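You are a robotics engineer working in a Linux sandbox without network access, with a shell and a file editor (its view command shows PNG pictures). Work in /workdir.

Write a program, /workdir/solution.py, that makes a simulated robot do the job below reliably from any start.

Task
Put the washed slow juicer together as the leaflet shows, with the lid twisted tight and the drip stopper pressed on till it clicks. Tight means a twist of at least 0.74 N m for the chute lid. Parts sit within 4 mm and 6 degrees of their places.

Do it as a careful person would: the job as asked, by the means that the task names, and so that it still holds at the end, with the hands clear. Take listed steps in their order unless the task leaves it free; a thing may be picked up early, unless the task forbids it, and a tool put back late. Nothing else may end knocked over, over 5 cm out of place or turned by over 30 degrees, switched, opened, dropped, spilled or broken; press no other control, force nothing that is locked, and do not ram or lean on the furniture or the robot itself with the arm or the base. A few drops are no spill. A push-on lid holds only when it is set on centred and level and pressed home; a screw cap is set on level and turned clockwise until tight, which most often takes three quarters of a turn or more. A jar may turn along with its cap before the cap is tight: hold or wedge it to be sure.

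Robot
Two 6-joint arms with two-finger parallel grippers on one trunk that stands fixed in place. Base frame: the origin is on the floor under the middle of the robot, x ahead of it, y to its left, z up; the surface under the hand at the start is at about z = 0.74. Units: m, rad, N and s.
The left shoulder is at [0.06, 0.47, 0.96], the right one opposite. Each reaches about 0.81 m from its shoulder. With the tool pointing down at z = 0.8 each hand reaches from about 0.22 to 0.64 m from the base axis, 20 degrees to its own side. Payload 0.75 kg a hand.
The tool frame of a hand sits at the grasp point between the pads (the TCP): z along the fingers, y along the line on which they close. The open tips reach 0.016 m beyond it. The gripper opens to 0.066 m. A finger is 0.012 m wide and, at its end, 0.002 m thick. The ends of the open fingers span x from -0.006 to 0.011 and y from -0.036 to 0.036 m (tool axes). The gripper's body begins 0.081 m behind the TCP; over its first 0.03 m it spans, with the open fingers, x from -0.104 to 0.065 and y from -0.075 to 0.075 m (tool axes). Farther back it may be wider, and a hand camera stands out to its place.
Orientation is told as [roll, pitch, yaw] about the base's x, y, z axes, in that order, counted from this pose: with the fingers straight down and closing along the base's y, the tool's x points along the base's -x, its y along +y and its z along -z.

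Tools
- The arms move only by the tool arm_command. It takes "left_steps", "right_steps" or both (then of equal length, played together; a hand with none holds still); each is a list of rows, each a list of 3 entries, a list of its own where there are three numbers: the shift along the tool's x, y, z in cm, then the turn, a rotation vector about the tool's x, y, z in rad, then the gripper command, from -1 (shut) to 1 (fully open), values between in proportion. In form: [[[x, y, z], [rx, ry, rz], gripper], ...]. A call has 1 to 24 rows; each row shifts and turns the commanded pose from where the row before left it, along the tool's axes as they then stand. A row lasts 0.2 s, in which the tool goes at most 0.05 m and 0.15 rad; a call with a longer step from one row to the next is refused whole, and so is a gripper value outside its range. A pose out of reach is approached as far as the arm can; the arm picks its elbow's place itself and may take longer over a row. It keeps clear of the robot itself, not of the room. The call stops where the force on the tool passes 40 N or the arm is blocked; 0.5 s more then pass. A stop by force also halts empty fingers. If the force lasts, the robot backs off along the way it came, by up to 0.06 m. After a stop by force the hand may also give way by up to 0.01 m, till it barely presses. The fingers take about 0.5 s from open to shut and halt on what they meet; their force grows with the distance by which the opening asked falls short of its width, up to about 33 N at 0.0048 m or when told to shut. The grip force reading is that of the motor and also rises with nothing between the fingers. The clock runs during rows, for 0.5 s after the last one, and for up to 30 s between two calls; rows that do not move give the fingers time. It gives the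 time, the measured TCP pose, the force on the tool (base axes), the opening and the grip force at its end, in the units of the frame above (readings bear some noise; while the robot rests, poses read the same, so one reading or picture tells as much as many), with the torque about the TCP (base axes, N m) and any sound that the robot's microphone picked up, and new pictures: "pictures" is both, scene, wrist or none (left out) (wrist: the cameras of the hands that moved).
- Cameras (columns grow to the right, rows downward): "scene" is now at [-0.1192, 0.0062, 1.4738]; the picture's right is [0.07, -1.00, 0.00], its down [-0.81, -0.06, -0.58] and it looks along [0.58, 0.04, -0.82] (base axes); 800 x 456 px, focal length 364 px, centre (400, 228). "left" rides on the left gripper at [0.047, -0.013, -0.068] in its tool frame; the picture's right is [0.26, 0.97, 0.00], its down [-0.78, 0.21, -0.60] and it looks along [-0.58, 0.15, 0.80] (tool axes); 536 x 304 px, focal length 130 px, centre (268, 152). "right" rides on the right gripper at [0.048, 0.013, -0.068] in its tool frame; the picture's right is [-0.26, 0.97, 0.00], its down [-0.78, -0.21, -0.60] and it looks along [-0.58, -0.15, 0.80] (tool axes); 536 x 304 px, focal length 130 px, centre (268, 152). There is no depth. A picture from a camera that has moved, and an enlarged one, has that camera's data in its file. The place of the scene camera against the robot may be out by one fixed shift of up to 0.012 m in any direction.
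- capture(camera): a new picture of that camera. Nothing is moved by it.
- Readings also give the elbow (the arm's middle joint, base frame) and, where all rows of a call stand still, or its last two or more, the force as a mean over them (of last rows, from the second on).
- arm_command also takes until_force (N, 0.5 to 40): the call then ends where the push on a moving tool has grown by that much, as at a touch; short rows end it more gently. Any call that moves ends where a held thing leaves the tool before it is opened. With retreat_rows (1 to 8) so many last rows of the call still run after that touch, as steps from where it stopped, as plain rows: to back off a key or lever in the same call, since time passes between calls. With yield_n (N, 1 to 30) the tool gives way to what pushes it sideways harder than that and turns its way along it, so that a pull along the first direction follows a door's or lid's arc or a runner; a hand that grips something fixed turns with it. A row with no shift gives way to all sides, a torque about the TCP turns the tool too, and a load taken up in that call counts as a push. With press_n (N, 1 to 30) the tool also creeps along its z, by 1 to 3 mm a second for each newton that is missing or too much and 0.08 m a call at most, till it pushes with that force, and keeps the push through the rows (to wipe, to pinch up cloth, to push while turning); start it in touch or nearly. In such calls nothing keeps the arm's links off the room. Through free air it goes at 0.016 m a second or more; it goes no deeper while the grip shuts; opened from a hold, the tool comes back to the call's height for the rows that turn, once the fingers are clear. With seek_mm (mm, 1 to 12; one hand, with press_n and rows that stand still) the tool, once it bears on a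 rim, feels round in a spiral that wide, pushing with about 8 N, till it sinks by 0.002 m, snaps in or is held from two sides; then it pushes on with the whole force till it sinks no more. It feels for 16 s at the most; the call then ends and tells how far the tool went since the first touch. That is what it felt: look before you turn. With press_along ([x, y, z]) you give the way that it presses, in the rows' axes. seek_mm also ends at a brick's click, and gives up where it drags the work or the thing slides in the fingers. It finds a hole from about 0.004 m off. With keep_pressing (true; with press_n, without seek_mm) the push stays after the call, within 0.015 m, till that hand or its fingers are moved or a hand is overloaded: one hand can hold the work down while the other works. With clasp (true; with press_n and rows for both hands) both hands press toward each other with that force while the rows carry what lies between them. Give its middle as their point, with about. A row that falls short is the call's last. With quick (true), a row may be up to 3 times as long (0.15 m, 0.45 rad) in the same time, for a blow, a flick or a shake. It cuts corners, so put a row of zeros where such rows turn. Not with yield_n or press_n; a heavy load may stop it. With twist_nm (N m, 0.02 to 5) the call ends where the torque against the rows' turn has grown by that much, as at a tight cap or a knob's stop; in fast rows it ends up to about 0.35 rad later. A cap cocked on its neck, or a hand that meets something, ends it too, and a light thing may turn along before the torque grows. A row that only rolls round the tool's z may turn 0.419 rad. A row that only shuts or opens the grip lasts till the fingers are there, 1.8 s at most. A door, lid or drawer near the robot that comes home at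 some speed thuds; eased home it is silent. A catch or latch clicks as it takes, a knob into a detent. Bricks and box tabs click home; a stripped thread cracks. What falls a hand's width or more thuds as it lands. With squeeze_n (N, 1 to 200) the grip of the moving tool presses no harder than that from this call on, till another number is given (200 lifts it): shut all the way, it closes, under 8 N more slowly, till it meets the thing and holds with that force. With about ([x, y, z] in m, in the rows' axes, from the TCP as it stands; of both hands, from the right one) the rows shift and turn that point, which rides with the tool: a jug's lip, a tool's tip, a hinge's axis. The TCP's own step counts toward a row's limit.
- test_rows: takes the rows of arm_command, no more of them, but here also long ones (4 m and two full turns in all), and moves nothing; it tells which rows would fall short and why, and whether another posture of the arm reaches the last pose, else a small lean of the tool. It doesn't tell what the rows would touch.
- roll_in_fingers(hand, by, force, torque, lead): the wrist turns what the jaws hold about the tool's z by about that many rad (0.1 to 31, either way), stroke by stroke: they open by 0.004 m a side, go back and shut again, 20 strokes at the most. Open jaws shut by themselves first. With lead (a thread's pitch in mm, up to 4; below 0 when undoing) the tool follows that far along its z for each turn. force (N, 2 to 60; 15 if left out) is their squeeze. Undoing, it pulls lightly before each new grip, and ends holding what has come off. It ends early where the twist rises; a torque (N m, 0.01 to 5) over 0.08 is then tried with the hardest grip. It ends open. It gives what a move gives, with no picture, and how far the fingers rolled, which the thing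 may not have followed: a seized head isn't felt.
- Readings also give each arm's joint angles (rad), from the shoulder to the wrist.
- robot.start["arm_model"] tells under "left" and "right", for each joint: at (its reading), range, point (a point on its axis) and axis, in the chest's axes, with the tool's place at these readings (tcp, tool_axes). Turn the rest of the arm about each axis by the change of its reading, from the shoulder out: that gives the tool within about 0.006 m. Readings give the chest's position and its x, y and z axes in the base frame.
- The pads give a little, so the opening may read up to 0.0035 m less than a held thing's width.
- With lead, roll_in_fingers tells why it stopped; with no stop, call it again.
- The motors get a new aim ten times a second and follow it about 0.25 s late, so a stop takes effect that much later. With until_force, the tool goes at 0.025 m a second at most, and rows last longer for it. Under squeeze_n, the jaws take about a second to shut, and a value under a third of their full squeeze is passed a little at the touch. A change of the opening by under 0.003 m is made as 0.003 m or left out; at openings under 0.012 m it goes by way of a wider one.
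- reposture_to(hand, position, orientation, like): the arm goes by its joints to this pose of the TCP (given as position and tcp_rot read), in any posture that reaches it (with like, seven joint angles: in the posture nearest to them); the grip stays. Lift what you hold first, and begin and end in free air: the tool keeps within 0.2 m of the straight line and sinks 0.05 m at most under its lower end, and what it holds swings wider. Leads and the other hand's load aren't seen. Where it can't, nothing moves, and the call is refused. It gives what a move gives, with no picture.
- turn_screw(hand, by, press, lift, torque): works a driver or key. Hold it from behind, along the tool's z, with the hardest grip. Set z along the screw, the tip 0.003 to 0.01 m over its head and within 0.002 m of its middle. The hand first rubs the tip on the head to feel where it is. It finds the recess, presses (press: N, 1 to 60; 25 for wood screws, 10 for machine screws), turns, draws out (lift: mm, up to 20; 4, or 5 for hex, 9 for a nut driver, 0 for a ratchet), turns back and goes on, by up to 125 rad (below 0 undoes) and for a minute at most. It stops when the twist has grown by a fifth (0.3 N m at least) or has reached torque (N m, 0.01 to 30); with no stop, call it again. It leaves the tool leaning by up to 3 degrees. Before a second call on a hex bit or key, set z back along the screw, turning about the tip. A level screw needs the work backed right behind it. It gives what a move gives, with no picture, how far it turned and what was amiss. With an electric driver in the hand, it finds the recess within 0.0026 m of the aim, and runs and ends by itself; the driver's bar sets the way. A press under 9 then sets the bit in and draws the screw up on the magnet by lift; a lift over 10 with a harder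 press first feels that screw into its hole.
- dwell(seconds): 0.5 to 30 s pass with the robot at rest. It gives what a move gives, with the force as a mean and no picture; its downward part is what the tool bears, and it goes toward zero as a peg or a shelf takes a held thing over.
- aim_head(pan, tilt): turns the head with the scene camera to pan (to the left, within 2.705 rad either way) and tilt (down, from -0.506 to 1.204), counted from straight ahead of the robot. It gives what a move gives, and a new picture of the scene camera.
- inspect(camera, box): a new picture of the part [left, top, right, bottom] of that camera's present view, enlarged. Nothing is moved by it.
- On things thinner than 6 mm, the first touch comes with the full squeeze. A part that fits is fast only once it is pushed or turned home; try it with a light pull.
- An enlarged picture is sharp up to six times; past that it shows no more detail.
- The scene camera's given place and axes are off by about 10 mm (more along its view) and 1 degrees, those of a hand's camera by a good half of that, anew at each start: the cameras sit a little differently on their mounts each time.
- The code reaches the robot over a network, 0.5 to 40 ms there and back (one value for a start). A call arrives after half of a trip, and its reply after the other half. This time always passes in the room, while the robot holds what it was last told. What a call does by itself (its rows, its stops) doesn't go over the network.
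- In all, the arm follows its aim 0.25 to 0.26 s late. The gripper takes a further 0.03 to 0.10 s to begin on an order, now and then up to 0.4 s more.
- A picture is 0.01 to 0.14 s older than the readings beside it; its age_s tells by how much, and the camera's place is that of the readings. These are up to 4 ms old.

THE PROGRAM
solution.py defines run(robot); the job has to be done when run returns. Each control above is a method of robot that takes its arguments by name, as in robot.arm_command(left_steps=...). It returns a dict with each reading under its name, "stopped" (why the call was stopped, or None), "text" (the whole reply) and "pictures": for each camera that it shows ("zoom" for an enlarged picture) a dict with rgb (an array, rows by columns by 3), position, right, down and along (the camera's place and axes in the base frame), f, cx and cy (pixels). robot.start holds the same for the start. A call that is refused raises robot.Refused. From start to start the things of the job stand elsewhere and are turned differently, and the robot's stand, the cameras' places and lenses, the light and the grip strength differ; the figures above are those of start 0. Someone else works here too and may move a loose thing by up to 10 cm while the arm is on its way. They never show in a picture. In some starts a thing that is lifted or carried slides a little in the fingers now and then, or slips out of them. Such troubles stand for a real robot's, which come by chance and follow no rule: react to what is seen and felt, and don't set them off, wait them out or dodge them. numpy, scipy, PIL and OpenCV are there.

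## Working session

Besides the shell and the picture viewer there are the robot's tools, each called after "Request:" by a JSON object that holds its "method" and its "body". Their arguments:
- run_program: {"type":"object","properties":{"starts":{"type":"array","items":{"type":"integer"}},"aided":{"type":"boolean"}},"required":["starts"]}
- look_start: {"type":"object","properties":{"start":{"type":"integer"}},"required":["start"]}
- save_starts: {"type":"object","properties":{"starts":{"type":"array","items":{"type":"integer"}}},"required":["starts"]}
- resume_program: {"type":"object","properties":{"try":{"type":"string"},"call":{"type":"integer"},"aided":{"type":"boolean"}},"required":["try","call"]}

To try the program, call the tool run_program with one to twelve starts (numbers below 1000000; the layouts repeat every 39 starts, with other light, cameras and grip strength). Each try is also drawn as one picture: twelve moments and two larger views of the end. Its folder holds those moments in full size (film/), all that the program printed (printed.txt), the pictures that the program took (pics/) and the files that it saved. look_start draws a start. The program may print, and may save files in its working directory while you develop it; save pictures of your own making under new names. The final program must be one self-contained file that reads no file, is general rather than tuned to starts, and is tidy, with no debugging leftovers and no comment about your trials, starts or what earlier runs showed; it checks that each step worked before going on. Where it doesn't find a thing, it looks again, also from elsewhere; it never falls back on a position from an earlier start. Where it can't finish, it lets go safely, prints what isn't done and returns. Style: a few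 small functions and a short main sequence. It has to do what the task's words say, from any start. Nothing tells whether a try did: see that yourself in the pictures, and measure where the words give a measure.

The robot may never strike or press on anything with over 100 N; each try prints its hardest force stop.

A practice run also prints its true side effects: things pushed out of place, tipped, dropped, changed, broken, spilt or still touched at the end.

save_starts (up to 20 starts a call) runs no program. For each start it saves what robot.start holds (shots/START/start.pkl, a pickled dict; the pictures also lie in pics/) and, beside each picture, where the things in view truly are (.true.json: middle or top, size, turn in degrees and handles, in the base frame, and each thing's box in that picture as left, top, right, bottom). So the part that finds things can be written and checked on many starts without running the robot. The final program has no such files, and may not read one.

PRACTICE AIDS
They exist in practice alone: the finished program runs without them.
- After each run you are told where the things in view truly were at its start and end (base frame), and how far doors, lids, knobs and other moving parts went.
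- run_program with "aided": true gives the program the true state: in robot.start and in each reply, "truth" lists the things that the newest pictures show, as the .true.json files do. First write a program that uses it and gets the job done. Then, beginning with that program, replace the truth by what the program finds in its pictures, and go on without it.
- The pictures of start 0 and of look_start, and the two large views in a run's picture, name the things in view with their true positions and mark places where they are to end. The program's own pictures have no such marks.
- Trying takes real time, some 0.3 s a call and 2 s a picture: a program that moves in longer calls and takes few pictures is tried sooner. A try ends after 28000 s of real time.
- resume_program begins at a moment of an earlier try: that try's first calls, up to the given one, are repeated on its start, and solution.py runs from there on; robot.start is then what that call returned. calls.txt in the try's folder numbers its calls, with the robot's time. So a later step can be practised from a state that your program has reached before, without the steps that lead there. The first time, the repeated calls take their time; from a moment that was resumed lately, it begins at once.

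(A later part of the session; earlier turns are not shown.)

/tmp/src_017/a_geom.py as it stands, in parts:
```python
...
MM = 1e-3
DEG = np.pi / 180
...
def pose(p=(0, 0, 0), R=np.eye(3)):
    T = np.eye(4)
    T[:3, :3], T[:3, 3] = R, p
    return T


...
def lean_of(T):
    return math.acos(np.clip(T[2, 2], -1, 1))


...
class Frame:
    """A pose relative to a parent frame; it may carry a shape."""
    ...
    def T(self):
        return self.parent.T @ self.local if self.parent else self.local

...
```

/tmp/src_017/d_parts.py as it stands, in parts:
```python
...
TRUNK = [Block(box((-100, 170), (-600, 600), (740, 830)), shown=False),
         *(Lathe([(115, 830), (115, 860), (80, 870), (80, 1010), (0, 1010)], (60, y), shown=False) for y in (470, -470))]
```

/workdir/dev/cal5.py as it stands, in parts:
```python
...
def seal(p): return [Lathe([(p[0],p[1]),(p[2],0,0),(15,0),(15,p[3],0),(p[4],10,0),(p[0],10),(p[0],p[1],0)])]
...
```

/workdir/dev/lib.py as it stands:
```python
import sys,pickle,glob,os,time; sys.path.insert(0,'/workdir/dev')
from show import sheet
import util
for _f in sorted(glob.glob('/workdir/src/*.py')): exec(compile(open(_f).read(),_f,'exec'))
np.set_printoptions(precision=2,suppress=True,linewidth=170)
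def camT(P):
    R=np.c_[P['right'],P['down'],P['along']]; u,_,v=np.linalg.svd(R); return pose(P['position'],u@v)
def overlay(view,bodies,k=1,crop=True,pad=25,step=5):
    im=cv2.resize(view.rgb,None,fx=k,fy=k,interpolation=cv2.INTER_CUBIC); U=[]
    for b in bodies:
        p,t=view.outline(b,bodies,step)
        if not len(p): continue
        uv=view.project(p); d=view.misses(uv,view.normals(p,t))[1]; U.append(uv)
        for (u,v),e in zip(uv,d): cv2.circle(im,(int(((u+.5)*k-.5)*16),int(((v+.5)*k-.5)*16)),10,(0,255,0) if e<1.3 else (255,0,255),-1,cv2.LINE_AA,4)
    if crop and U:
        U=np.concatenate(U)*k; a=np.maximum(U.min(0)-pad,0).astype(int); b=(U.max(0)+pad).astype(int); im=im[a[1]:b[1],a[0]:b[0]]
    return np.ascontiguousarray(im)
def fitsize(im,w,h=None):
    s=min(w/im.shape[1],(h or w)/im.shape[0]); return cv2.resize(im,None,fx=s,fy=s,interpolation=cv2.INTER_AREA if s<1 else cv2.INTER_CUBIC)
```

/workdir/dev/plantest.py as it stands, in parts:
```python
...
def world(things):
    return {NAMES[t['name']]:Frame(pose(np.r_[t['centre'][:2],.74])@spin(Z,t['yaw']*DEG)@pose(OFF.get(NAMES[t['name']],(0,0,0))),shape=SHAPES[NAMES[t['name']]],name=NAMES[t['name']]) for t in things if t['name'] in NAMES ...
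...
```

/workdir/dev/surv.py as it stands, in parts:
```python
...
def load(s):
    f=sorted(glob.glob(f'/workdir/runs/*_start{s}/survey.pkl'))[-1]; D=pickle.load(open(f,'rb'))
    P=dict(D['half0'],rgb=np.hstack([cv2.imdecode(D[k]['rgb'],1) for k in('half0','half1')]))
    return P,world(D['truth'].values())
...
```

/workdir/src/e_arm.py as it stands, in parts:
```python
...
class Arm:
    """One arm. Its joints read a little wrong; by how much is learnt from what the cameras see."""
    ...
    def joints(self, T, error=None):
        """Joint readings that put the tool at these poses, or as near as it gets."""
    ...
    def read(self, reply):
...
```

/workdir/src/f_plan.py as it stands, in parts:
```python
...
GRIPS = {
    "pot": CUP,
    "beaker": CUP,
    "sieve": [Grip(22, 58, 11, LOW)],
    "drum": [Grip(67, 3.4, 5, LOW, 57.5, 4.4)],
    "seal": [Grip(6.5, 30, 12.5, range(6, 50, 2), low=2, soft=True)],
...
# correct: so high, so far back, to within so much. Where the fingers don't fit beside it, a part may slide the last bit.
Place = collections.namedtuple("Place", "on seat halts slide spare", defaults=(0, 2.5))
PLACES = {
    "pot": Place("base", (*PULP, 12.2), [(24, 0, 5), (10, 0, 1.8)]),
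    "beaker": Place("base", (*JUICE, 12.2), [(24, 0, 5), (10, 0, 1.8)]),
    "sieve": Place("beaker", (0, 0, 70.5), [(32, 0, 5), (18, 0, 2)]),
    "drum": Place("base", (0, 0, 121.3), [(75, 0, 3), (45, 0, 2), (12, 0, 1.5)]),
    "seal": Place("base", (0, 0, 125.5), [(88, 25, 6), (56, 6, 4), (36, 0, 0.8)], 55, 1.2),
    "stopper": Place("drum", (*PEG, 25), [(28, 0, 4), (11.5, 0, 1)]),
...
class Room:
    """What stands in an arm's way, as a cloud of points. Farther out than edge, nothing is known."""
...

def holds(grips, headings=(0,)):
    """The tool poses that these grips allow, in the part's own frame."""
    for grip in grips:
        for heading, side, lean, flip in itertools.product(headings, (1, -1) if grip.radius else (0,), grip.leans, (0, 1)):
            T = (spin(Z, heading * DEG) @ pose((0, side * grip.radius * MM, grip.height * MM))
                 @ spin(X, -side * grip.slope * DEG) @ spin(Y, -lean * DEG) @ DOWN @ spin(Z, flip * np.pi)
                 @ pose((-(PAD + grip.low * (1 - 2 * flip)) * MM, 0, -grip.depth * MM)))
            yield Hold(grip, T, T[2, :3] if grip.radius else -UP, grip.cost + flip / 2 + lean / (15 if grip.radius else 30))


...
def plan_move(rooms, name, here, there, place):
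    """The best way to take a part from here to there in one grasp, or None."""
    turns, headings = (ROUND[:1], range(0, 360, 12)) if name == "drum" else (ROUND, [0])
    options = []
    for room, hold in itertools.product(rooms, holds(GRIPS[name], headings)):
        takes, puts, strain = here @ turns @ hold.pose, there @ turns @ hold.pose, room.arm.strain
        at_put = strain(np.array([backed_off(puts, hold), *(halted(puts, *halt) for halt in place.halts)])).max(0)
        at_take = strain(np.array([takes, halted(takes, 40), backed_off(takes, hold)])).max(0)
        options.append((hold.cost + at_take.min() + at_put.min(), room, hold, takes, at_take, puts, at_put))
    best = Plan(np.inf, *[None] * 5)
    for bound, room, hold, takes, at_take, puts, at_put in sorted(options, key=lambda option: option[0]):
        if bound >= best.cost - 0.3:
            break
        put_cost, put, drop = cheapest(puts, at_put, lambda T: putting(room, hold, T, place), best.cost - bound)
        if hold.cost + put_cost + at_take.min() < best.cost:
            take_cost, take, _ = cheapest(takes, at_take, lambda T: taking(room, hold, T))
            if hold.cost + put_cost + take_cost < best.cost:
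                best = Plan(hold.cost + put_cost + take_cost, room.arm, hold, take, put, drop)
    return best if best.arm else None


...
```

```bash
cd /workdir && python3 - <<'E'
def sub(f,a,b):
    s=open(f).read(); assert s.count(a)>=1,(f,a); open(f,'w').write(s.replace(a,b,1))
sub('src/f_plan.py','''Place = collections.namedtuple("Place", "on seat halts slide spare", defaults=(0, 2.5))''','''# Flipped, the hand has its camera on top, from where it sees the shaft through the seal.
Place = collections.namedtuple("Place", "on seat halts slide spare flips", defaults=(0, 2.5, (0, 1)))''')
sub('src/f_plan.py','(36, 0, 0.8)], 55, 1.2)','(36, 0, 0.8)], 55, 1.2, [1])')
sub('src/f_plan.py','def holds(grips, headings=(0,)):','def holds(grips, headings=(0,), flips=(0, 1)):')
sub('src/f_plan.py','grip.leans, (0, 1)):','grip.leans, flips):')
sub('src/f_plan.py','holds(GRIPS[name], headings)','holds(GRIPS[name], headings, place.flips)')
E
cat > dev/planseal.py <<'E'
from plantest import *
for s in map(int,sys.argv[1:]):
    st=pickle.load(open(f'/workdir/shots/{s}/start.pkl','rb')); W=world(json.load(open(f'/workdir/shots/{s}/pics/000_scene.true.json'))['things'])
    robot=types.SimpleNamespace(start=st); arms=[Arm(robot,n,k) for n,k in (('left',1),('right',-1))]; t0=time.time()
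    for n,pl in PLACES.items():
        goal=W[pl.on].T@pose(np.array(pl.seat)*MM)
        if n=='seal': break
        W[n].local=goal
    rooms=[Room(a,[b for k,b in W.items() if k!=n]+[Frame(shape=TRUNK)],max(W[n].p[0]+.11,W['base'].p[0]+.14)) for a in arms]
    p=plan_move(rooms,n,W[n].T,goal,pl); rel=''
    if not p: rel='RELAY'; p=plan_move(rooms,n,pose((.33,.1,.74)),goal,pl)
    print(s,rel,p and '%s lean %.0f cost %.0f drop %.0f'%(p.arm.name,180-lean_of(p.hold.pose)/DEG,p.cost,p.drop),p and (p.arm.joints(p.take)[3:],p.arm.joints(p.put)[3:]),'%.0fs'%(time.time()-t0),flush=True)
E
cd dev; export OMP_NUM_THREADS=1 OPENBLAS_NUM_THREADS=1; (python3 planseal.py 0 1 2 3 4 5 6 7 8 9 > /tmp/p1.txt &  python3 planseal.py 10 11 12 13 14 15 16 17 18 19 > /tmp/p2.txt; wait); cat /tmp/p1.txt /tmp/p2.txt | sed 's/array//g'
```

```text
0  left lean 18 cost 13 drop 28 (([-0.21,  1.  , -0.46]), ([-0.12,  1.16, -2.74])) 14s
1  left lean 30 cost 17 drop 41 (([0.08, 1.23, 0.1 ]), ([0.22, 0.93, 2.7 ])) 4s
2  left lean 18 cost 14 drop 27 (([0.2 , 0.77, 2.54]), ([0.14, 1.17, 2.69])) 15s
3  left lean 14 cost 11 drop 22 (([0.  , 0.76, 0.01]), ([-0.12,  1.24, -2.64])) 8s
4  left lean 28 cost 16 drop 39 (([0.4 , 1.14, 0.62]), ([0.25, 0.99, 2.59])) 5s
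5  left lean 6 cost 6 drop 10 (([-0.02,  0.44, -0.05]), ([0.06, 1.35, 2.56])) 12s
6  right lean 26 cost 18 drop 36 (([-0.16,  0.81, -2.78]), ([-0.35,  1.06, -2.26])) 8s
7  left lean 16 cost 12 drop 24 (([-0.1 ,  1.02, -0.25]), ([0.14, 1.24, 2.6 ])) 8s
8  left lean 22 cost 14 drop 32 (([0.02, 0.99, 0.03]), ([-0.18,  1.09, -2.66])) 5s
9  left lean 28 cost 17 drop 39 (([0.18, 1.43, 0.31]), ([0.24, 1.  , 2.61])) 7s
10  left lean 30 cost 17 drop 41 (([-0.01,  1.35, -0.02]), ([0.21, 0.93, 2.71])) 6s
11  left lean 38 cost 24 drop 48 (([-1.11,  0.75, -0.4 ]), ([-0.54,  0.85, -2.2 ])) 8s
12  right lean 20 cost 15 drop 29 (([0.14, 0.92, 2.75]), ([0.29, 1.17, 2.17])) 9s
13  left lean 14 cost 11 drop 22 (([-0.07,  0.67, -0.12]), ([-0.14,  1.25, -2.53])) 7s
14  right lean 18 cost 13 drop 27 (([-0.18,  1.15, -0.45]), ([-0.15,  1.18, -2.63])) 10s
15  left lean 10 cost 10 drop 16 (([-0.17,  0.76, -0.6 ]), ([0.1 , 1.35, 2.56])) 17s
16  left lean 38 cost 21 drop 48 (([0.86, 0.54, 1.78]), ([0.28, 0.78, 2.68])) 3s
17  right lean 10 cost 11 drop 16 (([-0.26,  0.65, -1.8 ]), ([-0.07,  1.33, -2.72])) 17s
18  left lean 18 cost 13 drop 27 (([0.53, 0.52, 1.74]), ([0.14, 1.14, 2.68])) 10s
19  left lean 36 cost 20 drop 46 (([-0.37,  1.4 , -0.48]), ([0.26, 0.83, 2.69])) 2s
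```

```bash
cd /workdir/runs; for s in 11 12; do echo == $s; awk '/STATE seal/{f=1} /STATE stopper/{f=0} f' 018_start$s/log.txt | grep -E "PLAN|TROUBLE|grasp|plan_touch|find seal|fit.*seal:|  seal [0-9]|tap_seal" | sed -e 's/  */ /g' -e 's/ [a-z]*:[0-9.]* / /g' | cut -c1-140 | head -$((s==11?22:0)); done; awk '/STATE seal/{f=1} /STATE stopper/{f=0} f' 018_start12/log.txt | grep -E "TROUBLE|plan_touch|tap_seal|take_stock" | cut -c1-140
```

```text
== 11
103 144s - find seal False False | true 205 231 z0..10 t0 y170 0.6s
107 151s - find seal True seal 200.6 242.8 z0.0 t0.0 y-0 | true 205 231 z0..10 t0 y170 0.1s
109 154s PLAN seal None 9.7s
109 154s PLAN seal None 3.5s
109 154s PLAN seal left lean 16 flip 1 pinch 0 cost 4.1 drop 0 5.4s
109 154s PLAN seal left lean 26 flip 0 pinch 0 cost 14.6 drop 35 5.8s
112 182s fit seal:0.64 f:0.08 | hand [ 2.3 0.4 2.6 0.2 0.3 -0.3] seal [ 1. 5. 0.1 0. -0. -0. ] 0.2s
112 182s seal 201.6 247.8 z0.1 t0.0 y-0 | true 205 231 z0..10 t0 y170
114 182s fit seal:0.66 f:0.02 | hand [ 0.1 -0.1 0.4 0.1 -0.1 -0. ] seal [ 0.5 -0.4 0. 0. -0. -0. ] 0.3s
114 182s seal 202.1 247.4 z0.1 t0.0 y-0 | true 205 231 z0..10 t0 y170
117 185s fit seal:0.67 f:0.00 | hand [-0.8 0.4 0.7 -0.1 -0.1 0.2] seal [ 0.6 1. 0.1 0. -0. -0. ] 0.3s
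117 185s seal 202.7 248.4 z0.2 t0.0 y-0 | true 205 231 z0..10 t0 y170
119 190s TROUBLE in grasp Trouble the fingers missed the seal
126 197s PLAN seal left lean 38 flip 0 pinch 0 cost 22.5 drop 45 13.9s
130 220s fit seal:0.61 f:0.41 | hand [-5. -3.8 -0.7 0.3 -1.1 0. ] seal [ 4.9 3. -0.1 0. 0. -0. ] 0.5s
130 220s seal 207.6 251.4 z0.1 t0.0 y-0 | true 205 231 z0..10 t0 y170
132 220s fit seal:0.62 f:0.42 | hand [-0. -0.1 0.1 -0.2 0. 0. ] seal [ 0. -0.2 -0. 0. 0. -0. ] 0.4s
132 220s seal 207.6 251.2 z0.1 t0.0 y-0 | true 205 231 z0..10 t0 y170
135 223s fit seal:0.65 f:0.46 | hand [ 0.1 1.7 -0.6 -0.4 0. 0.2] seal [ 3.5 -1.3 -0. 0. 0. -0. ] 0.4s
135 223s seal 211.1 249.9 z0.1 t0.0 y-0 | true 205 231 z0..10 t0 y170
138 230s TROUBLE in grasp Trouble the fingers missed the seal
145 240s - find seal False False | true 206 224 z0..10 t0 y163 0.2s
== 12
80 105s - take_stock seal misfit [ 272.5 -125.5    0. ] | true 289 137 z0..10 t0 y-178 | base base 468.0 -51.4 z0.0 t0.0 y-90 true 464 -49 z
104 152s TROUBLE in line_up Trouble the seal is not seen in the fingers
108 157s TROUBLE in put_aside Trouble the right arm finds no free way
112 174s TROUBLE in put_aside Trouble the right arm finds no free way
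128 227s - take_stock seal misfit [ 187.9 -125.8    1. ] | true 406 -219 z0..10 t0 y21 | base base 468.0 -51.4 z0.0 t0.0 y-90 true 464 -49 z
161 288s TROUBLE in line_up Trouble the seal is not seen in the fingers
176 311s - take_stock seal misfit [ 187.4 -121.8    0.3] | true 411 -226 z0..10 t0 y71 | base base 468.0 -51.4 z0.0 t0.0 y-90 true 464 -49 z
232 386s - take_stock seal misfit [ 1.4 -0.   0.6] | true 488 -49 z126..136 t0 y-133 | base base 468.0 -51.5 z0.0 t0.0 y-90 true 464 -49 z0.
```

```bash
cd /workdir/runs; awk '$1>=232' 018_start12/log.txt | grep -E "PLAN|TROUBLE|bear|!|plan_touch|END|glide|take_stock" | sed -e 's/  */ /g' | cut -c1-150 | tail -22; python3 - <<E
import cv2,numpy as np
a=[cv2.imread('018_start11/fit%03d.jpg'%n) for n in (114,135)]
W=max(i.shape[1] for i in a)
cv2.imwrite('/workdir/view/a.png',cv2.resize(np.vstack([cv2.copyMakeBorder(i,0,0,0,W-i.shape[1],0) for i in a]),None,fx=.8,fy=.8))
E
```

```text
232 386s - take_stock seal misfit [ 1.4 -0. 0.6] | true 488 -49 z126..136 t0 y-133 | base base 468.0 -51.5 z0.0 t0.0 y-90 true 464 -49 z0..182 t0 y-90
235 386s - take_stock stopper misfit [ 162.4 -146.4 0. ] | true 251 16 z0..18 t0 y118 | base base 468.0 -51.4 z0.0 t0.0 y-90 true 464 -49 z0..182 t0 y
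235 386s PLAN stopper left lean 10 flip 0 pinch 0 cost 2.4 drop 0 1.1s
241 399s glide l x1 miss [-1. -0.9 -2. ] 0.4deg F [-2.4 6.9 3.8] Mz -0.04 w42.2
247 406s glide l x1 miss [-0.4 0.5 -1.3] 0.3deg F [-0.3 -0.7 -5.5] Mz 0.01 w20.4
253 412s glide l x1 miss [ 0.1 0.4 -1.5] 0.4deg F [ 2.1 -1.3 2.9] Mz 0.0 w21.0
256 414s glide l x1 miss [-0.8 0.8 -2.4] 0.5deg F [ 0.1 -0.7 2. ] Mz 0.06 w21.2
258 416s glide l x1 miss [-0.5 1.6 -4.8] 0.4deg F [ 7.6 -8.5 2.1] Mz -0.02 w21.2
267 423s glide l x1 miss [1.2 0.7 1.4] 0.4deg F [ 1. -0.7 -4.1] Mz 0.03 w25.2
273 429s - take_stock stopper misfit [ 0.5 -0.4 0.6] | true 412 8 z147..165 t0 y149 | base base 468.0 -51.5 z0.0 t0.0 y-90 true 464 -49 z0..182 t0 y-9
273 429s - plan_touch left lean 10 cost 1.3 0.4s
279 440s glide l x1 miss [-0.8 -3.5 1.9] 0.4deg F [-2.1 1.3 2.5] Mz -0.09 w0.0
281 441s glide l x1 miss [-0.4 -0.2 -2.9] 0.3deg F [ 0.7 -0.1 6.3] Mz -0.06 w0.0
282 443s bear 12 F [-1.4 3. 16.2] M [0.18, 0.22, -0.05] dz 2.0
283 445s ! arm_command heard: snap
283 445s bear 24 F [-4.9 3.4 27.4] M [-0.22, -0.19, 0.19] dz -8.9
284 447s bear 0 F [-1.5 -0.3 -0.8] M [0.11, 0.13, -0.04] dz -9.1
285 449s glide l x1 miss [-1.7 -1.1 5. ] 0.4deg F [ 1.6 -0.7 -3.2] Mz -0.06 w0.0
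291 454s - take_stock stopper misfit [1.7 0. 2. ] | true 413 10 z146..164 t0 y149 | base base 468.0 -51.4 z0.0 t0.0 y-90 true 464 -49 z0..182 t0 y-90 
292 454s END base 464 -49 z0..182 t0 y-90 | drum 477 -50 z120..200 t0 y-90 | pot 331 -267 z0..85 t0 y-156 | beaker 261 -141 z0..85 t0 y-118 | sieve 23
```

View /workdir/view/a.png

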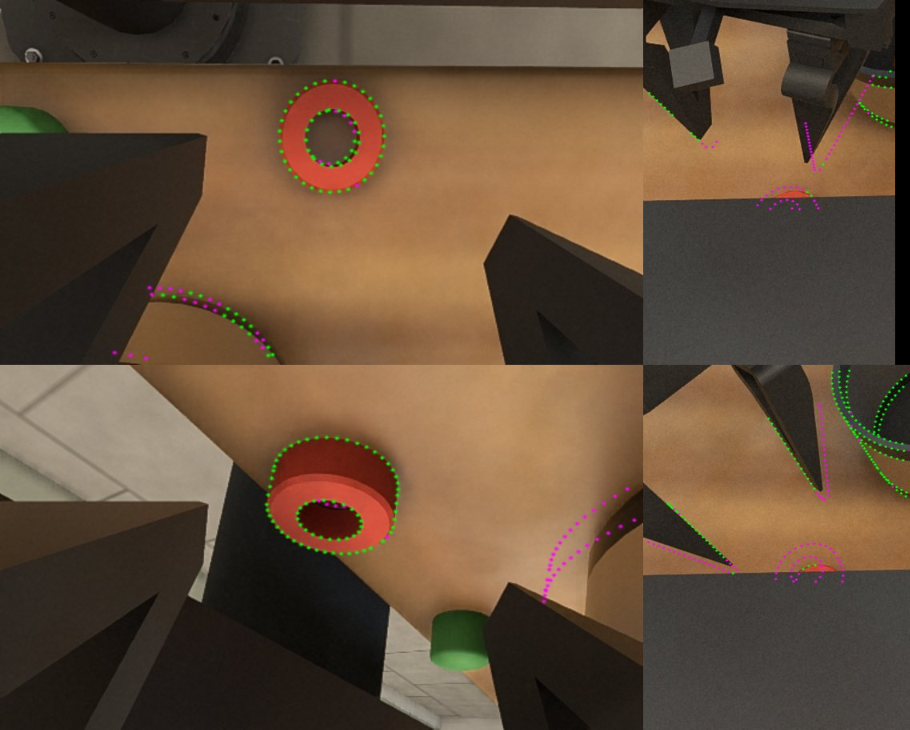

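```bash
cd /workdir/runs; grep -A12 -E "^(119|138) arm_command" 018_start11/raw.txt | grep -E "arm_command|time|left_grip|left_pos" | cut -c1-100; grep -E "^(118|137) " 018_start11/log.txt | cut -c1-150; for s in 16 19 9 10 3 7 12; do echo == $s; awk '/STATE stopper/{f=1} f' 018_start$s/log.txt | grep -B3 -A4 -m1 "bear 12" | sed -e 's/  */ /g' -e 's/Mz.*//' | cut -c1-110; done; grep -h "grasp" 018_start*/log.txt | grep -v TROUB | grep -E "w(2[0-9]|1[0-9])" | sed 's/- grasp//' | cut -d' ' -f4,5 | tr '\n' ';'
```

```text
119 arm_command {'left_steps': 2, 'squeeze_n': 6} 
 time: 190.4
left_position: [0.2093, 0.2313, 0.7654]
left_grip_width: 0.0
left_grip_force: 1.3
138 arm_command {'left_steps': 2, 'squeeze_n': 6} 
 time: 229.8
left_position: [0.2128, 0.241, 0.7607]
left_grip_width: 0.0
left_grip_force: 4.9
118 187s   glide l x1 miss [-0.2 -0.1 -0.2] 0.3deg F [ 2.1 -0.3  2.5] Mz 0.02 w50.5
137 226s   trim l x1 miss [ 0.5 -0.4  0.4] 0.3deg F [-0.8 -0.3 -2.3] Mz -0.04 w50.0
== 16
194 218s glide l x1 miss [-1.4 -1.2 1.9] 0.5deg F [-3.2 3.5 0.3] 
195 219s trim l x1 miss [-0.1 -0.3 1.6] 0.7deg F [-2.2 1.5 -3.3] 
196 220s glide l x1 miss [-1.1 0.1 -3.6] 0.4deg F [10.2 -7.4 3.2] 
197 221s bear 12 F [-7.4 5.4 13.3] M [0.11, -0.05, 0.03] dz 1.8
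198 223s ! arm_command heard: snap
198 223s bear 24 F [-1.6 1.6 27.2] M [0.3, 0.13, -0.02] dz 0.3
199 225s bear 0 F [ 1.2 -1.1 1.2] M [0.03, 0.17, -0.01] dz -0.9
200 227s glide l x1 miss [-1.5 -0.1 3. ] 0.3deg F [ 4.8 -3.4 -3.9] 
== 19
227 230s glide l x1 miss [-0.8 -1.1 1.5] 0.4deg F [-9.5 8.6 -1.1] 
228 230s trim l x1 miss [-0. 0.3 -0.7] 0.3deg F [-9.9 7.4 -2.5] 
229 231s glide l x1 miss [-0.3 -0. -1.5] 0.4deg F [ 9.9 -7.4 4.2] 
230 233s bear 12 F [-3.4 2.8 16.7] M [0.12, 0.19, 0.07] dz 0.5
231 235s ! arm_command heard: snap
231 235s bear 24 F [-5.3 4.9 28.8] M [0.05, 0.01, 0.03] dz -1.3
232 237s bear 0 F [-5.4 4.5 -0.4] M [-0.08, 0.02, -0.01] dz -0.8
233 239s glide l x1 miss [-1.1 -1. 5.6] 0.6deg F [ 1.9 -1.5 -4. ] 
== 9
210 234s stopper 473.3 62.8 z146.5 t2.2 y-94 | true 462 68 z147..165 t0 y-108
211 237s glide l x1 miss [-1.1 -0.4 1.1] 0.1deg F [-0.1 -1.5 3.4] 
212 238s glide l x1 miss [-1. -1.2 -1.1] 0.6deg F [0. 0.9 6.5] 
213 240s bear 12 F [-5.2 5.7 14.8] M [0.11, 0.01, 0.05] dz 1.6
214 242s ! arm_command heard: snap
214 242s bear 24 F [ 3.5 -3.3 30.4] M [0.28, 0.19, 0.0] dz 0.3
215 243s bear 0 F [ 1. -0.8 1.3] M [0.02, 0.04, -0.05] dz -3.0
216 245s glide l x1 miss [-0.5 -0.5 5.7] 0.9deg F [ 1.4 0. -4.4] 
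== 10
226 235s glide l x1 miss [-0.8 -3. 1.6] 0.6deg F [ 2.3 -2.5 4.4] 
228 236s trim l x2 miss [-0.7 0.4 1.5] 1.1deg F [ 9. -9.3 5. ] 
229 237s glide l x1 miss [-0.4 -1.8 -0.2] 0.3deg F [-0.7 1. 3.7] 
230 239s bear 12 F [-5.2 3.4 15.2] M [-0.06, 0.1, 0.07] dz 3.5
231 241s ! arm_command heard: snap
231 241s bear 24 F [-8.6 8.3 25.1] M [-0.06, 0.09, 0.06] dz 1.9
232 243s bear 0 F [ 4.4 -6.2 3.9] M [0.1, 0.04, 0.05] dz -1.6
233 244s glide l x1 miss [-2.7 -2.2 4.3] 0.5deg F [-1.2 -0.4 -4.8] 
== 3
165 206s glide l x1 miss [-0.3 -2.7 1.5] 0.2deg F [ 0.2 -0.3 2.5] 
168 208s trim l x3 miss [-0.6 -0.6 1.3] 0.4deg F [-4.9 3.1 -2.5] 
169 209s glide l x1 miss [-1.1 -1.4 -2.7] 0.4deg F [-3.5 3.9 6.6] 
170 211s bear 12 F [ 1.2 -0.3 17.4] M [0.28, 0.13, 0.0] dz 2.0
171 212s ! arm_command heard: snap
171 212s bear 24 F [-7.7 6.7 26.2] M [0.1, -0.17, -0.11] dz 1.0
172 214s bear 0 F [-0.2 0.9 1.1] M [0.06, 0.12, -0.08] dz -1.4
173 216s glide l x1 miss [-0.2 -1.9 4.8] 0.3deg F [ 2.5 -0.9 -4.2] 
== 7
221 244s stopper 428.7 54.2 z145.2 t0.5 y-106 | true 425 89 z147..165 t0 y54
222 247s glide l x1 miss [-0.6 -0.5 1. ] 0.5deg F [-0.4 -0.6 2.9] 
223 248s glide l x1 miss [-0.7 -0.8 -1.6] 0.3deg F [ 0.6 -0.9 6.2] 
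224 250s bear 12 F [ 2.5 -2.5 17. ] M [0.15, 0.21, -0.02] dz 2.8
225 252s ! arm_command heard: snap
225 252s bear 24 F [ 0.5 0.6 29. ] M [0.24, 0.26, -0.03] dz 1.0
226 254s bear 0 F [ 0.7 -0.6 0.2] M [0.09, 0.08, 0.03] dz -2.0
227 256s glide l x1 miss [-0.9 -1.6 1.5] 0.6deg F [ 0.7 -0.6 -4.4] 
== 12
279 440s glide l x1 miss [-0.8 -3.5 1.9] 0.4deg F [-2.1 1.3 2.5] 
280 440s trim l x1 miss [-0.7 -0. -1.2] 0.5deg F [0.2 0.2 0.3] 
281 441s glide l x1 miss [-0.4 -0.2 -2.9] 0.3deg F [ 0.7 -0.1 6.3] 
282 443s bear 12 F [-1.4 3. 16.2] M [0.18, 0.22, -0.05] dz 2.0
283 445s ! arm_command heard: snap
283 445s bear 24 F [-4.9 3.4 27.4] M [-0.22, -0.19, 0.19] dz -8.9
284 447s bear 0 F [-1.5 -0.3 -0.8] M [0.11, 0.13, -0.04] dz -9.1
285 449s glide l x1 miss [-1.7 -1.1 5. ] 0.4deg F [ 1.6 -0.7 -3.2] 
w25.7 g6.8;w26.9 g5.4;w20.7 g5.4;w25.4 g4.8;w26.8 g6.8;w27.2 g4.5;w20.4 g6.6;w25.3 g5.0;w19.8 g6.4;w26.4 g6.8;w20.1 g6.6;w25.9 g3.8;w20.2 g5.4;w25.9 g5.3;w25.4 g4.5;w20.6 g6.5;w25.6 g5.2;w20.4 g5.5;
```

```bash
cd /workdir; ls; ls src dev; wc -l src/*; ls runs 2>/dev/null | tail -5
```

```text
dev
pics
runs
shots
solution.py
src
start0
view
dev:
__pycache__
an1.py
an2.py
an3.py
an4.py
build.py
cal.py
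cal2.py
cal3.py
cal4.py
cal5.py
calf.py
dims_auger.pkl
dims_base.pkl
dims_basket.pkl
dims_drum.pkl
dims_lid.pkl
dims_pot.pkl
dims_pusher.pkl
err.pkl
exp1.py
exp2.py
exp3.py
fake.py
findtest.py
hooks.py
lib.py
main_aided.py
main_collect.py
main_fric.py
main_log.py
models0.py
mont.py
o1.txt
o2.txt
picsof.py
planseal.py
plantest.py
rect.py
sealgeo.py
show.py
stiff.py
stiff2.py
surv.py
util.py

src:
_head.py
a_geom.py
b_shape.py
c_vision.py
d_parts.py
e_arm.py
f_plan.py
g_find.py
h_eyes.py
i_work.py
j_force.py
k_main.py
   20 src/_head.py
   96 src/a_geom.py
  131 src/b_shape.py
  163 src/c_vision.py
   66 src/d_parts.py
  186 src/e_arm.py
  219 src/f_plan.py
  104 src/g_find.py
  146 src/h_eyes.py
  201 src/i_work.py
   93 src/j_force.py
  109 src/k_main.py
 1534 total
018_start19
018_start3
018_start4
018_start7
018_start9
```

```bash
cd /workdir; cat src/_head.py src/a_geom.py src/b_shape.py src/c_vision.py
```

```text
"""Put the slow juicer together in the order of its leaflet.

Every part is known by its shape. Shapes are fitted to the edges in the pictures of the head camera and of
the hand cameras, which tells where the parts are, where the hands truly are, and how a part sits in the
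fingers. Grasps are leant outward, since the juicer stands beyond the reach of a hand that points down.
"""
import collections
import contextlib
import functools
import itertools
import math

import cv2
import numpy as np
from scipy.linalg import block_diag
from scipy.spatial import ConvexHull, cKDTree
from scipy.spatial.transform import Rotation

cv2.setNumThreads(1)
RANDOM = np.random.default_rng(0)
# ---------------------------------------------------------------- geometry

MM = 1e-3
DEG = np.pi / 180
X, Y, Z = range(3)
UP = np.array([0.0, 0.0, 1.0])
TABLE = 0.74


def turn(vector):
    return cv2.Rodrigues(np.asarray(vector, float))[0]


def turn_vector(R):
    return Rotation.from_matrix(R).as_rotvec()


def spin(axis, angle):
    """Poses turned about x, y or z by one angle or by many."""
    T = np.tile(np.eye(4), np.shape(angle) + (1, 1))
    i, j = (axis + 1) % 3, (axis + 2) % 3
    T[..., i, i] = T[..., j, j] = np.cos(angle)
    T[..., j, i], T[..., i, j] = np.sin(angle), -np.sin(angle)
    return T


def pose(p=(0, 0, 0), R=np.eye(3)):
    T = np.eye(4)
    T[:3, :3], T[:3, 3] = R, p
    return T


def inv(T):
    return pose(-T[:3, :3].T @ T[:3, 3], T[:3, :3].T)


def apply(T, points):
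    return np.asarray(points) @ T[:3, :3].T + T[:3, 3]


def twist(d):
    return pose(d[:3], turn(d[3:]))


def untwist(T):
    return np.r_[T[:3, 3], turn_vector(T[:3, :3])]


def shifted(T, by):
    return pose(by) @ T


def unit(v):
    return v / (np.linalg.norm(v, axis=-1, keepdims=True) + 1e-12)


def wrap(a):
    return (a + np.pi) % (2 * np.pi) - np.pi


def yaw_of(T):
    return math.atan2(T[1, 0] - T[0, 1], T[0, 0] + T[1, 1])


def lean_of(T):
    return math.acos(np.clip(T[2, 2], -1, 1))


def between(A, B, share):
    return pose(A[:3, 3] + share * (B - A)[:3, 3], A[:3, :3] @ turn(share * untwist(inv(A) @ B)[3:]))


def spread(mm, degrees):
    """The covariance of a pose, from its spreads along and about the three axes."""
    return np.diag(np.r_[np.ones(3) * mm * MM, np.ones(3) * degrees * DEG] ** 2 + 1e-14)


class Frame:
    """A pose relative to a parent frame; it may carry a shape."""

    def __init__(self, local=np.eye(4), parent=None, shape=(), name=""):
        self.local, self.parent, self.shape, self.name = local.copy(), parent, shape, name

    @property
    def T(self):
        return self.parent.T @ self.local if self.parent else self.local

    @property
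    def p(self):
        return self.T[:3, 3]

    def chain(self):
        return [self] + (self.parent.chain() if self.parent else [])

    def attach(self, parent):
        self.local, self.parent = (inv(parent.T) @ self.T if parent else self.T), parent
# ---------------------------------------------------------------- shapes

class Lathe:
    """A turned surface. Profile in mm as r, z; a third entry marks a corner that shows only in outline."""

    def __init__(self, profile, at=(0, 0), shown=True, clear=False):
        self.rz = np.array([v[:2] for v in profile], float) * MM
        self.sharp = [len(v) == 2 for v in profile]
        self.at, self.shown, self.clear = np.r_[at, 0] * MM, shown, clear

    @functools.cache
    def surface(self, spacing):
        stops = [np.linspace(a, b, 1 + int(np.linalg.norm(b - a) / spacing), endpoint=False)
                 for a, b in zip(self.rz, self.rz[1:])]
        return np.concatenate([ring(r, z, spacing) for r, z in np.concatenate(stops + [self.rz[-1:]])]) + self.at

    def edges(self, eye, spacing):
        """Points and tangents of the rims and of the outlines as seen from eye."""
        eye = eye - self.at
        points, tangents = [], []
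        if not self.shown:
            return points, tangents
        slopes = np.diff(self.rz, axis=0)
        for k, (r, z) in enumerate(self.rz):
            rim = ring(r, z, spacing)
            if r and not self.sharp[k]:
                outward = (rim[:, :2] @ eye[:2]) / r - r
                facing = [dz * outward > dr * (eye[2] - z) for dr, dz in slopes[max(k - 1, 0):k + 1]]
                rim = rim[facing[0] != facing[-1]]
            if r:
                points.append(rim), tangents.append(unit(np.cross(UP, rim)))
        for (r0, z0), (r1, z1) in zip(self.rz, self.rz[1:]):
            if abs(z1 - z0) < 2 * spacing:
                continue
            cosine = (r0 + (r1 - r0) * (eye[2] - z0) / (z1 - z0)) / (math.hypot(*eye[:2]) + 1e-9)
            if abs(cosine) < 1:
                for a in math.atan2(eye[1], eye[0]) + np.array([1, -1]) * math.acos(cosine):
                    p, t = line_points(*apply(spin(Z, a), [(r0, 0, z0), (r1, 0, z1)]), spacing)
                    points.append(p), tangents.append(t)
        return [p + self.at for p in points], tangents

    def hides(self, eye, points):
        """Which points lie behind this surface."""
        if self.clear:
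            return np.zeros(len(points), bool)
        x = (points - self.at)[:, None]
        d = unit(eye - points)[:, None]
        (r0, z0), (dr, dz) = self.rz[:-1].T, np.diff(self.rz, axis=0).T
        k0, k1 = r0 * dz + dr * (x[..., 2] - z0), dr * d[..., 2]
        a = dz ** 2 * (d[..., :2] ** 2).sum(-1) - k1 ** 2
        b = dz ** 2 * (d * x)[..., :2].sum(-1) - k0 * k1
        square = b * b - a * (dz ** 2 * (x[..., :2] ** 2).sum(-1) - k0 ** 2)
        hidden = np.zeros(len(points), bool)
        for sign in (1, -1):
            t = (-b + sign * np.sqrt(np.maximum(square, 0))) / (a + 1e-30)
            hit = x + t[..., None] * d
            r, z = np.hypot(hit[..., 0], hit[..., 1]) - r0, hit[..., 2] - z0
            s = (r * dr + z * dz) / (dr * dr + dz * dz)
            on = np.hypot(r - s * dr, z - s * dz) < 0.02 * MM
            hidden |= (on & (s >= 0) & (s <= 1) & (t > 0.8 * MM)).any(1)
        return hidden


class Block:
    """A convex body: its corners in mm, grown all round by a radius. Only its outline counts as an edge."""

    def __init__(self, corners, radius=0, shown=True, clear=False):
        self.corners, self.radius = np.array(corners, float) * MM, radius * MM
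        self.shown, self.clear = shown, clear
        hull = ConvexHull(self.corners)
        self.planes, self.faces = hull.equations, self.corners[hull.simplices]
        self.sides = np.unique(self.planes.round(6), axis=0)
        self.middle = (self.corners.min(0) + self.corners.max(0)) / 2
        self.size = np.linalg.norm(self.corners - self.middle, axis=1).max()
        self.seams = np.array([(a, b, *np.delete(hull.simplices[a], k))
                               for a, row in enumerate(hull.neighbors) for k, b in enumerate(row) if a < b])

    @functools.cache
    def surface(self, spacing):
        points = []
        for (a, b, c), plane in zip(self.faces, self.planes):
            n = 1 + int(max(np.linalg.norm([b - a, c - b, a - c], axis=1)) / spacing)
            i, j = np.tril_indices(n + 1)
            points.append(a + np.outer(i / n, b - a) + np.outer(j / n, c - b) + self.radius * plane[:3])
        points = np.concatenate(points)
        return points[np.unique(np.rint(points / spacing), axis=0, return_index=True)[1]]

    def distance(self, points):
        return (self.sides[:, :3] @ points.T + self.sides[:, 3:]).max(0) - self.radius

    def edges(self, eye, spacing):
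        facing = self.planes @ np.r_[eye, 1] > 0
        points, tangents = [], []
        for a, b, i, j in self.seams if self.shown else ():
            if facing[a] != facing[b] and np.linalg.norm(self.corners[i] - self.corners[j]) > spacing:
                p, t = line_points(self.corners[i], self.corners[j], spacing)
                out = unit(np.cross(t[0], p[0] - eye))
                points.append(p + out * self.radius * np.sign(out @ (p[0] - self.corners.mean(0))))
                tangents.append(t)
        return points, tangents

    def hides(self, eye, points):
        if self.clear:
            return np.zeros(len(points), bool)
        out = points @ self.planes[:, :3].T + self.planes[:, 3] + 0.3 * MM - 0.7 * self.radius
        rate = (eye - points) @ self.planes[:, :3].T + 1e-12
        t = -out / rate
        return np.where(rate < 0, t, 0).max(1).clip(0) < np.where(rate > 0, t, 1).min(1).clip(None, 1)


def ring(r, z, spacing):
    a = np.linspace(0, 2 * np.pi, max(12, int(2 * np.pi * r / spacing)), endpoint=False)
    return np.c_[r * np.cos(a), r * np.sin(a), np.full(len(a), z)]


def line_points(a, b, spacing):
    n = max(2, int(np.linalg.norm(b - a) / spacing))
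    return a + np.outer((np.arange(n) + 0.5) / n, b - a), np.tile(unit(b - a), (n, 1))


def box(x, y, z):
    return [(a, b, c) for a in x for b in y for c in z]


def spoke(angle, corners):
    """Corners given along x, turned to point at this many degrees."""
    return apply(spin(Z, angle * DEG), corners)


def mirrored(corners):
    return [(s * x, y, z) for x, y, z in corners for s in (1, -1)]
# ---------------------------------------------------------------- fitting shapes to pictures

BINS = 12  # edge directions told apart
TRUST = 0.5  # weight of one edge point, since neighbours err together


class View:
    """A picture, the frame of its camera, and for each pixel and direction the nearest edge."""

    def __init__(self, picture, camera, blockers=(), columns=(0, None)):
        self.rgb, self.f = picture["rgb"][:, slice(*columns)].copy(), picture["f"]
        self.centre = np.array([picture["cx"] - columns[0], picture["cy"]]) - 0.5
        self.size = np.array(self.rgb.shape[1::-1])
        self.camera, self.blockers = camera, list(blockers)
        self.find_edges()

    def find_edges(self):
        image = cv2.GaussianBlur(self.rgb.astype(np.float32), (0, 0), 0.9)
        gx, gy = (cv2.Scharr(image, -1, k, 1 - k, scale=1 / 32) for k in (1, 0))
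        xx, yy, xy = (gx * gx).sum(2), (gy * gy).sum(2), (gx * gy).sum(2)
        strength = np.sqrt(np.hypot(xx - yy, 2 * xy) / 3)
        angle = np.arctan2(2 * xy, xx - yy) / 2
        v, u = np.indices(strength.shape, np.float32)
        c, s = np.cos(angle), np.sin(angle)
        ahead, behind = (cv2.remap(strength, u + k * c, v + k * s, cv2.INTER_LINEAR) for k in (1, -1))
        aside = np.minimum(*(cv2.remap(strength, u + k * c, v + k * s, cv2.INTER_LINEAR) for k in (3, -3)))
        gain = 11 / np.sqrt(image.mean(2) + 12)
        crisp = gain * (strength - aside) / max(1.0, 1.8 * np.percentile((gain * strength)[::3, ::3], 40))
        edge = (strength >= ahead) & (strength > behind) & (crisp > 1)
        edge[:2], edge[-2:], edge[:, :2], edge[:, -2:] = False, False, False, False
        offset = (ahead - behind) / (2 * (2 * strength - ahead - behind) + 1e-6)
        self.nearest, self.first = np.zeros((BINS,) + edge.shape, np.uint16), np.zeros(BINS, int)
        found, count = [np.array([[-1e4, -1e4, 0]], np.float32)], 0
        for k in range(BINS):
            mine = edge & (np.abs(wrap(2 * (angle - k * np.pi / BINS))) < 2 * 16 * DEG)
            if mine.any():
                self.nearest[k], self.first[k] = cv2.distanceTransformWithLabels(
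                    (~mine).astype(np.uint8), cv2.DIST_L2, 5, labelType=cv2.DIST_LABEL_PIXEL)[1], count
                found.append(np.c_[u[mine] + offset[mine] * c[mine], v[mine] + offset[mine] * s[mine],
                                   np.clip(crisp[mine] / 2.5, 0, 1)])
                count += mine.sum()
        self.found = np.concatenate(found).astype(np.float32)

    def project(self, points):
        x = apply(inv(self.camera.T), points)
        return self.f * x[..., :2] / np.maximum(x[..., 2:], 1e-3) + self.centre

    def inside(self, uv, margin=3):
        return ((uv > margin) & (uv < self.size - 1 - margin)).all(-1)

    def misses(self, uv, normal):
        """For model points: the way to the nearest like edge along the normal, its distance and strength."""
        k = np.rint(np.arctan2(normal[..., 1], normal[..., 0]) * BINS / np.pi).astype(int) % BINS
        pixel = np.clip(np.rint(uv), 0, self.size - 1).astype(int)
        hit = self.found[self.first[k] + self.nearest[k, pixel[..., 1], pixel[..., 0]]]
        du, dv = hit[..., 0] - uv[..., 0], hit[..., 1] - uv[..., 1]
        across = du * normal[..., 0] + dv * normal[..., 1]
        along = np.maximum(np.abs(dv * normal[..., 0] - du * normal[..., 1]) - 1.5, 0)
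        return across, np.hypot(across, along), hit[..., 2]

    def outline(self, body, others=(), step=5.0, alone=False):
        """The visible edge points of a body in the world, with their tangents."""
        T, eye = body.T, self.camera.p
        spacing = step * max(np.linalg.norm(eye - T[:3, 3]), 0.08) / self.f
        pieces = [piece.edges(apply(inv(T), eye), spacing) for piece in body.shape]
        points, tangents = (np.concatenate([np.zeros((0, 3))] + [p for piece in pieces for p in piece[k]])
                            for k in (0, 1))
        points, tangents = apply(T, points), tangents @ T[:3, :3].T
        keep = self.inside(self.project(points)) & ((points - eye) @ self.camera.T[:3, 2] > 0.02)
        points, tangents = points[keep], tangents[keep]
        for other in [body] if alone else dict.fromkeys([body, *others, *self.blockers]):
            back = inv(other.T)
            for piece in other.shape:
                keep = ~piece.hides(apply(back, eye), apply(back, points))
                points, tangents = points[keep], tangents[keep]
        return points, tangents

    def normals(self, points, tangents):
        t = unit(self.project(points + 1e-4 * tangents) - self.project(points))
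        return np.stack([t[..., 1], -t[..., 0]], -1)


class Contour:
    """The edge points of some bodies in one view, and how they move with the free frames."""

    def __init__(self, view, bodies, free):
        uv, normal, motion, self.owner = [], [], [], []
        camera = view.camera.T
        for body in bodies:
            points, tangents = view.outline(body, bodies)
            x = apply(inv(camera), points)
            lens = np.zeros((len(x), 2, 3))
            lens[:, 0, 0] = lens[:, 1, 1] = 1
            lens[:, :, 2] = -x[:, :2] / x[:, 2:]
            lens = lens @ camera[:3, :3].T * (view.f / x[:, 2])[:, None, None]
            columns = []
            for frame in free:
                sign = (frame in body.chain()) - (frame in view.camera.chain())
                axes = sign * frame.T[:3, :3]
                swing = np.cross(axes.T[None], (points - frame.p)[:, None]).transpose(0, 2, 1)
                columns += [lens @ axes, lens @ swing]
            uv.append(view.project(points)), normal.append(view.normals(points, tangents))
            motion.append(np.concatenate(columns, 2))
            self.owner += [body] * len(points)
        self.view, self.uv, self.normal, self.motion = view, *map(np.concatenate, (uv, normal, motion))

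    def misses(self, changes, every=1):
        motion = self.motion[::every]
        moved = (changes @ motion.reshape(-1, motion.shape[2]).T).reshape(len(changes), -1, 2)
        return self.view.misses(self.uv[::every] + moved, self.normal[::every])


def agreement(distance, strength, scale):
    return strength / (1 + (distance / scale) ** 2) ** 2


def descend(contours, changes, prior, offset, scales):
    """Robust Gauss-Newton steps from many starting points at once. Returns the best end and its information."""
    rows = np.concatenate([np.einsum("ni,nik->nk", c.normal, c.motion) for c in contours])
    for scale in scales:
        across, distance, strength = (np.concatenate(v, 1) for v in zip(*(c.misses(changes) for c in contours)))
        weight = agreement(distance, strength, scale)
        weighted = rows.T[None] * (TRUST * weight / scale ** 2)[:, None]
        information = weighted @ rows + prior
        pull = (weighted @ across[..., None])[..., 0] - (changes + offset) @ prior
        changes = changes + np.linalg.solve(information, pull[..., None])[..., 0]
    score = weight.sum(1) - 1.5 * (((changes + offset) @ prior) * (changes + offset)).sum(1)
    return changes[score.argmax()], information[score.argmax()]


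def fit(sights, free, search=True):
    """Move the free frames (frame: covariance along its axes) until the bodies match the pictures.
    sights lists (view, bodies). Returns the share of each body's edges that was found, and the covariance left."""
    covariance = block_diag(*free.values())
    prior = np.linalg.inv(covariance)
    before = {frame: frame.local for frame in free}
    for scales in ([8, 6, 4, 4, 3, 2, 2, 1.5], [3, 2, 2, 1.5, 1.5], [1.5, 1.2, 1.2])[0 if search else 1:]:
        contours = [c for c in (Contour(view, bodies, free) for view, bodies in sights if bodies) if len(c.uv)]
        count = sum(len(c.uv) for c in contours)
        if count < 12:
            return collections.defaultdict(float), covariance
        offset = np.concatenate([untwist(inv(before[frame]) @ frame.local) for frame in free])
        changes = np.zeros((1, len(prior)))
        if scales[0] > 3:
            tries = RANDOM.normal(size=(3000, len(prior))) @ np.linalg.cholesky(covariance).T
            tries *= RANDOM.uniform(0.3, 1.4, (len(tries), 1))
            score = np.concatenate([sum(agreement(*c.misses(some, 1 + count // 250)[1:], 8).sum(1) for c in contours)
                                    for some in np.split(tries, 10)])
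            changes = np.r_[changes, tries[np.argsort(-score)[:30]]]
        best, information = descend(contours, changes, prior, offset, scales)
        for frame, change in zip(free, best.reshape(-1, 6)):
            frame.local = frame.local @ twist(change)
    found = collections.defaultdict(list)
    for c in contours:
        for body, near in zip(c.owner, c.misses(best[None])[1][0] < 1.3):
            found[body].append(near)
    shares = {body: sum(near) / max(len(near), 20) for body, near in found.items()}
    return collections.defaultdict(float, shares), np.linalg.inv(information)


def camera_pose(picture):
    u, _, v = np.linalg.svd(np.c_[picture["right"], picture["down"], picture["along"]])
    return pose(picture["position"], u @ v)
```

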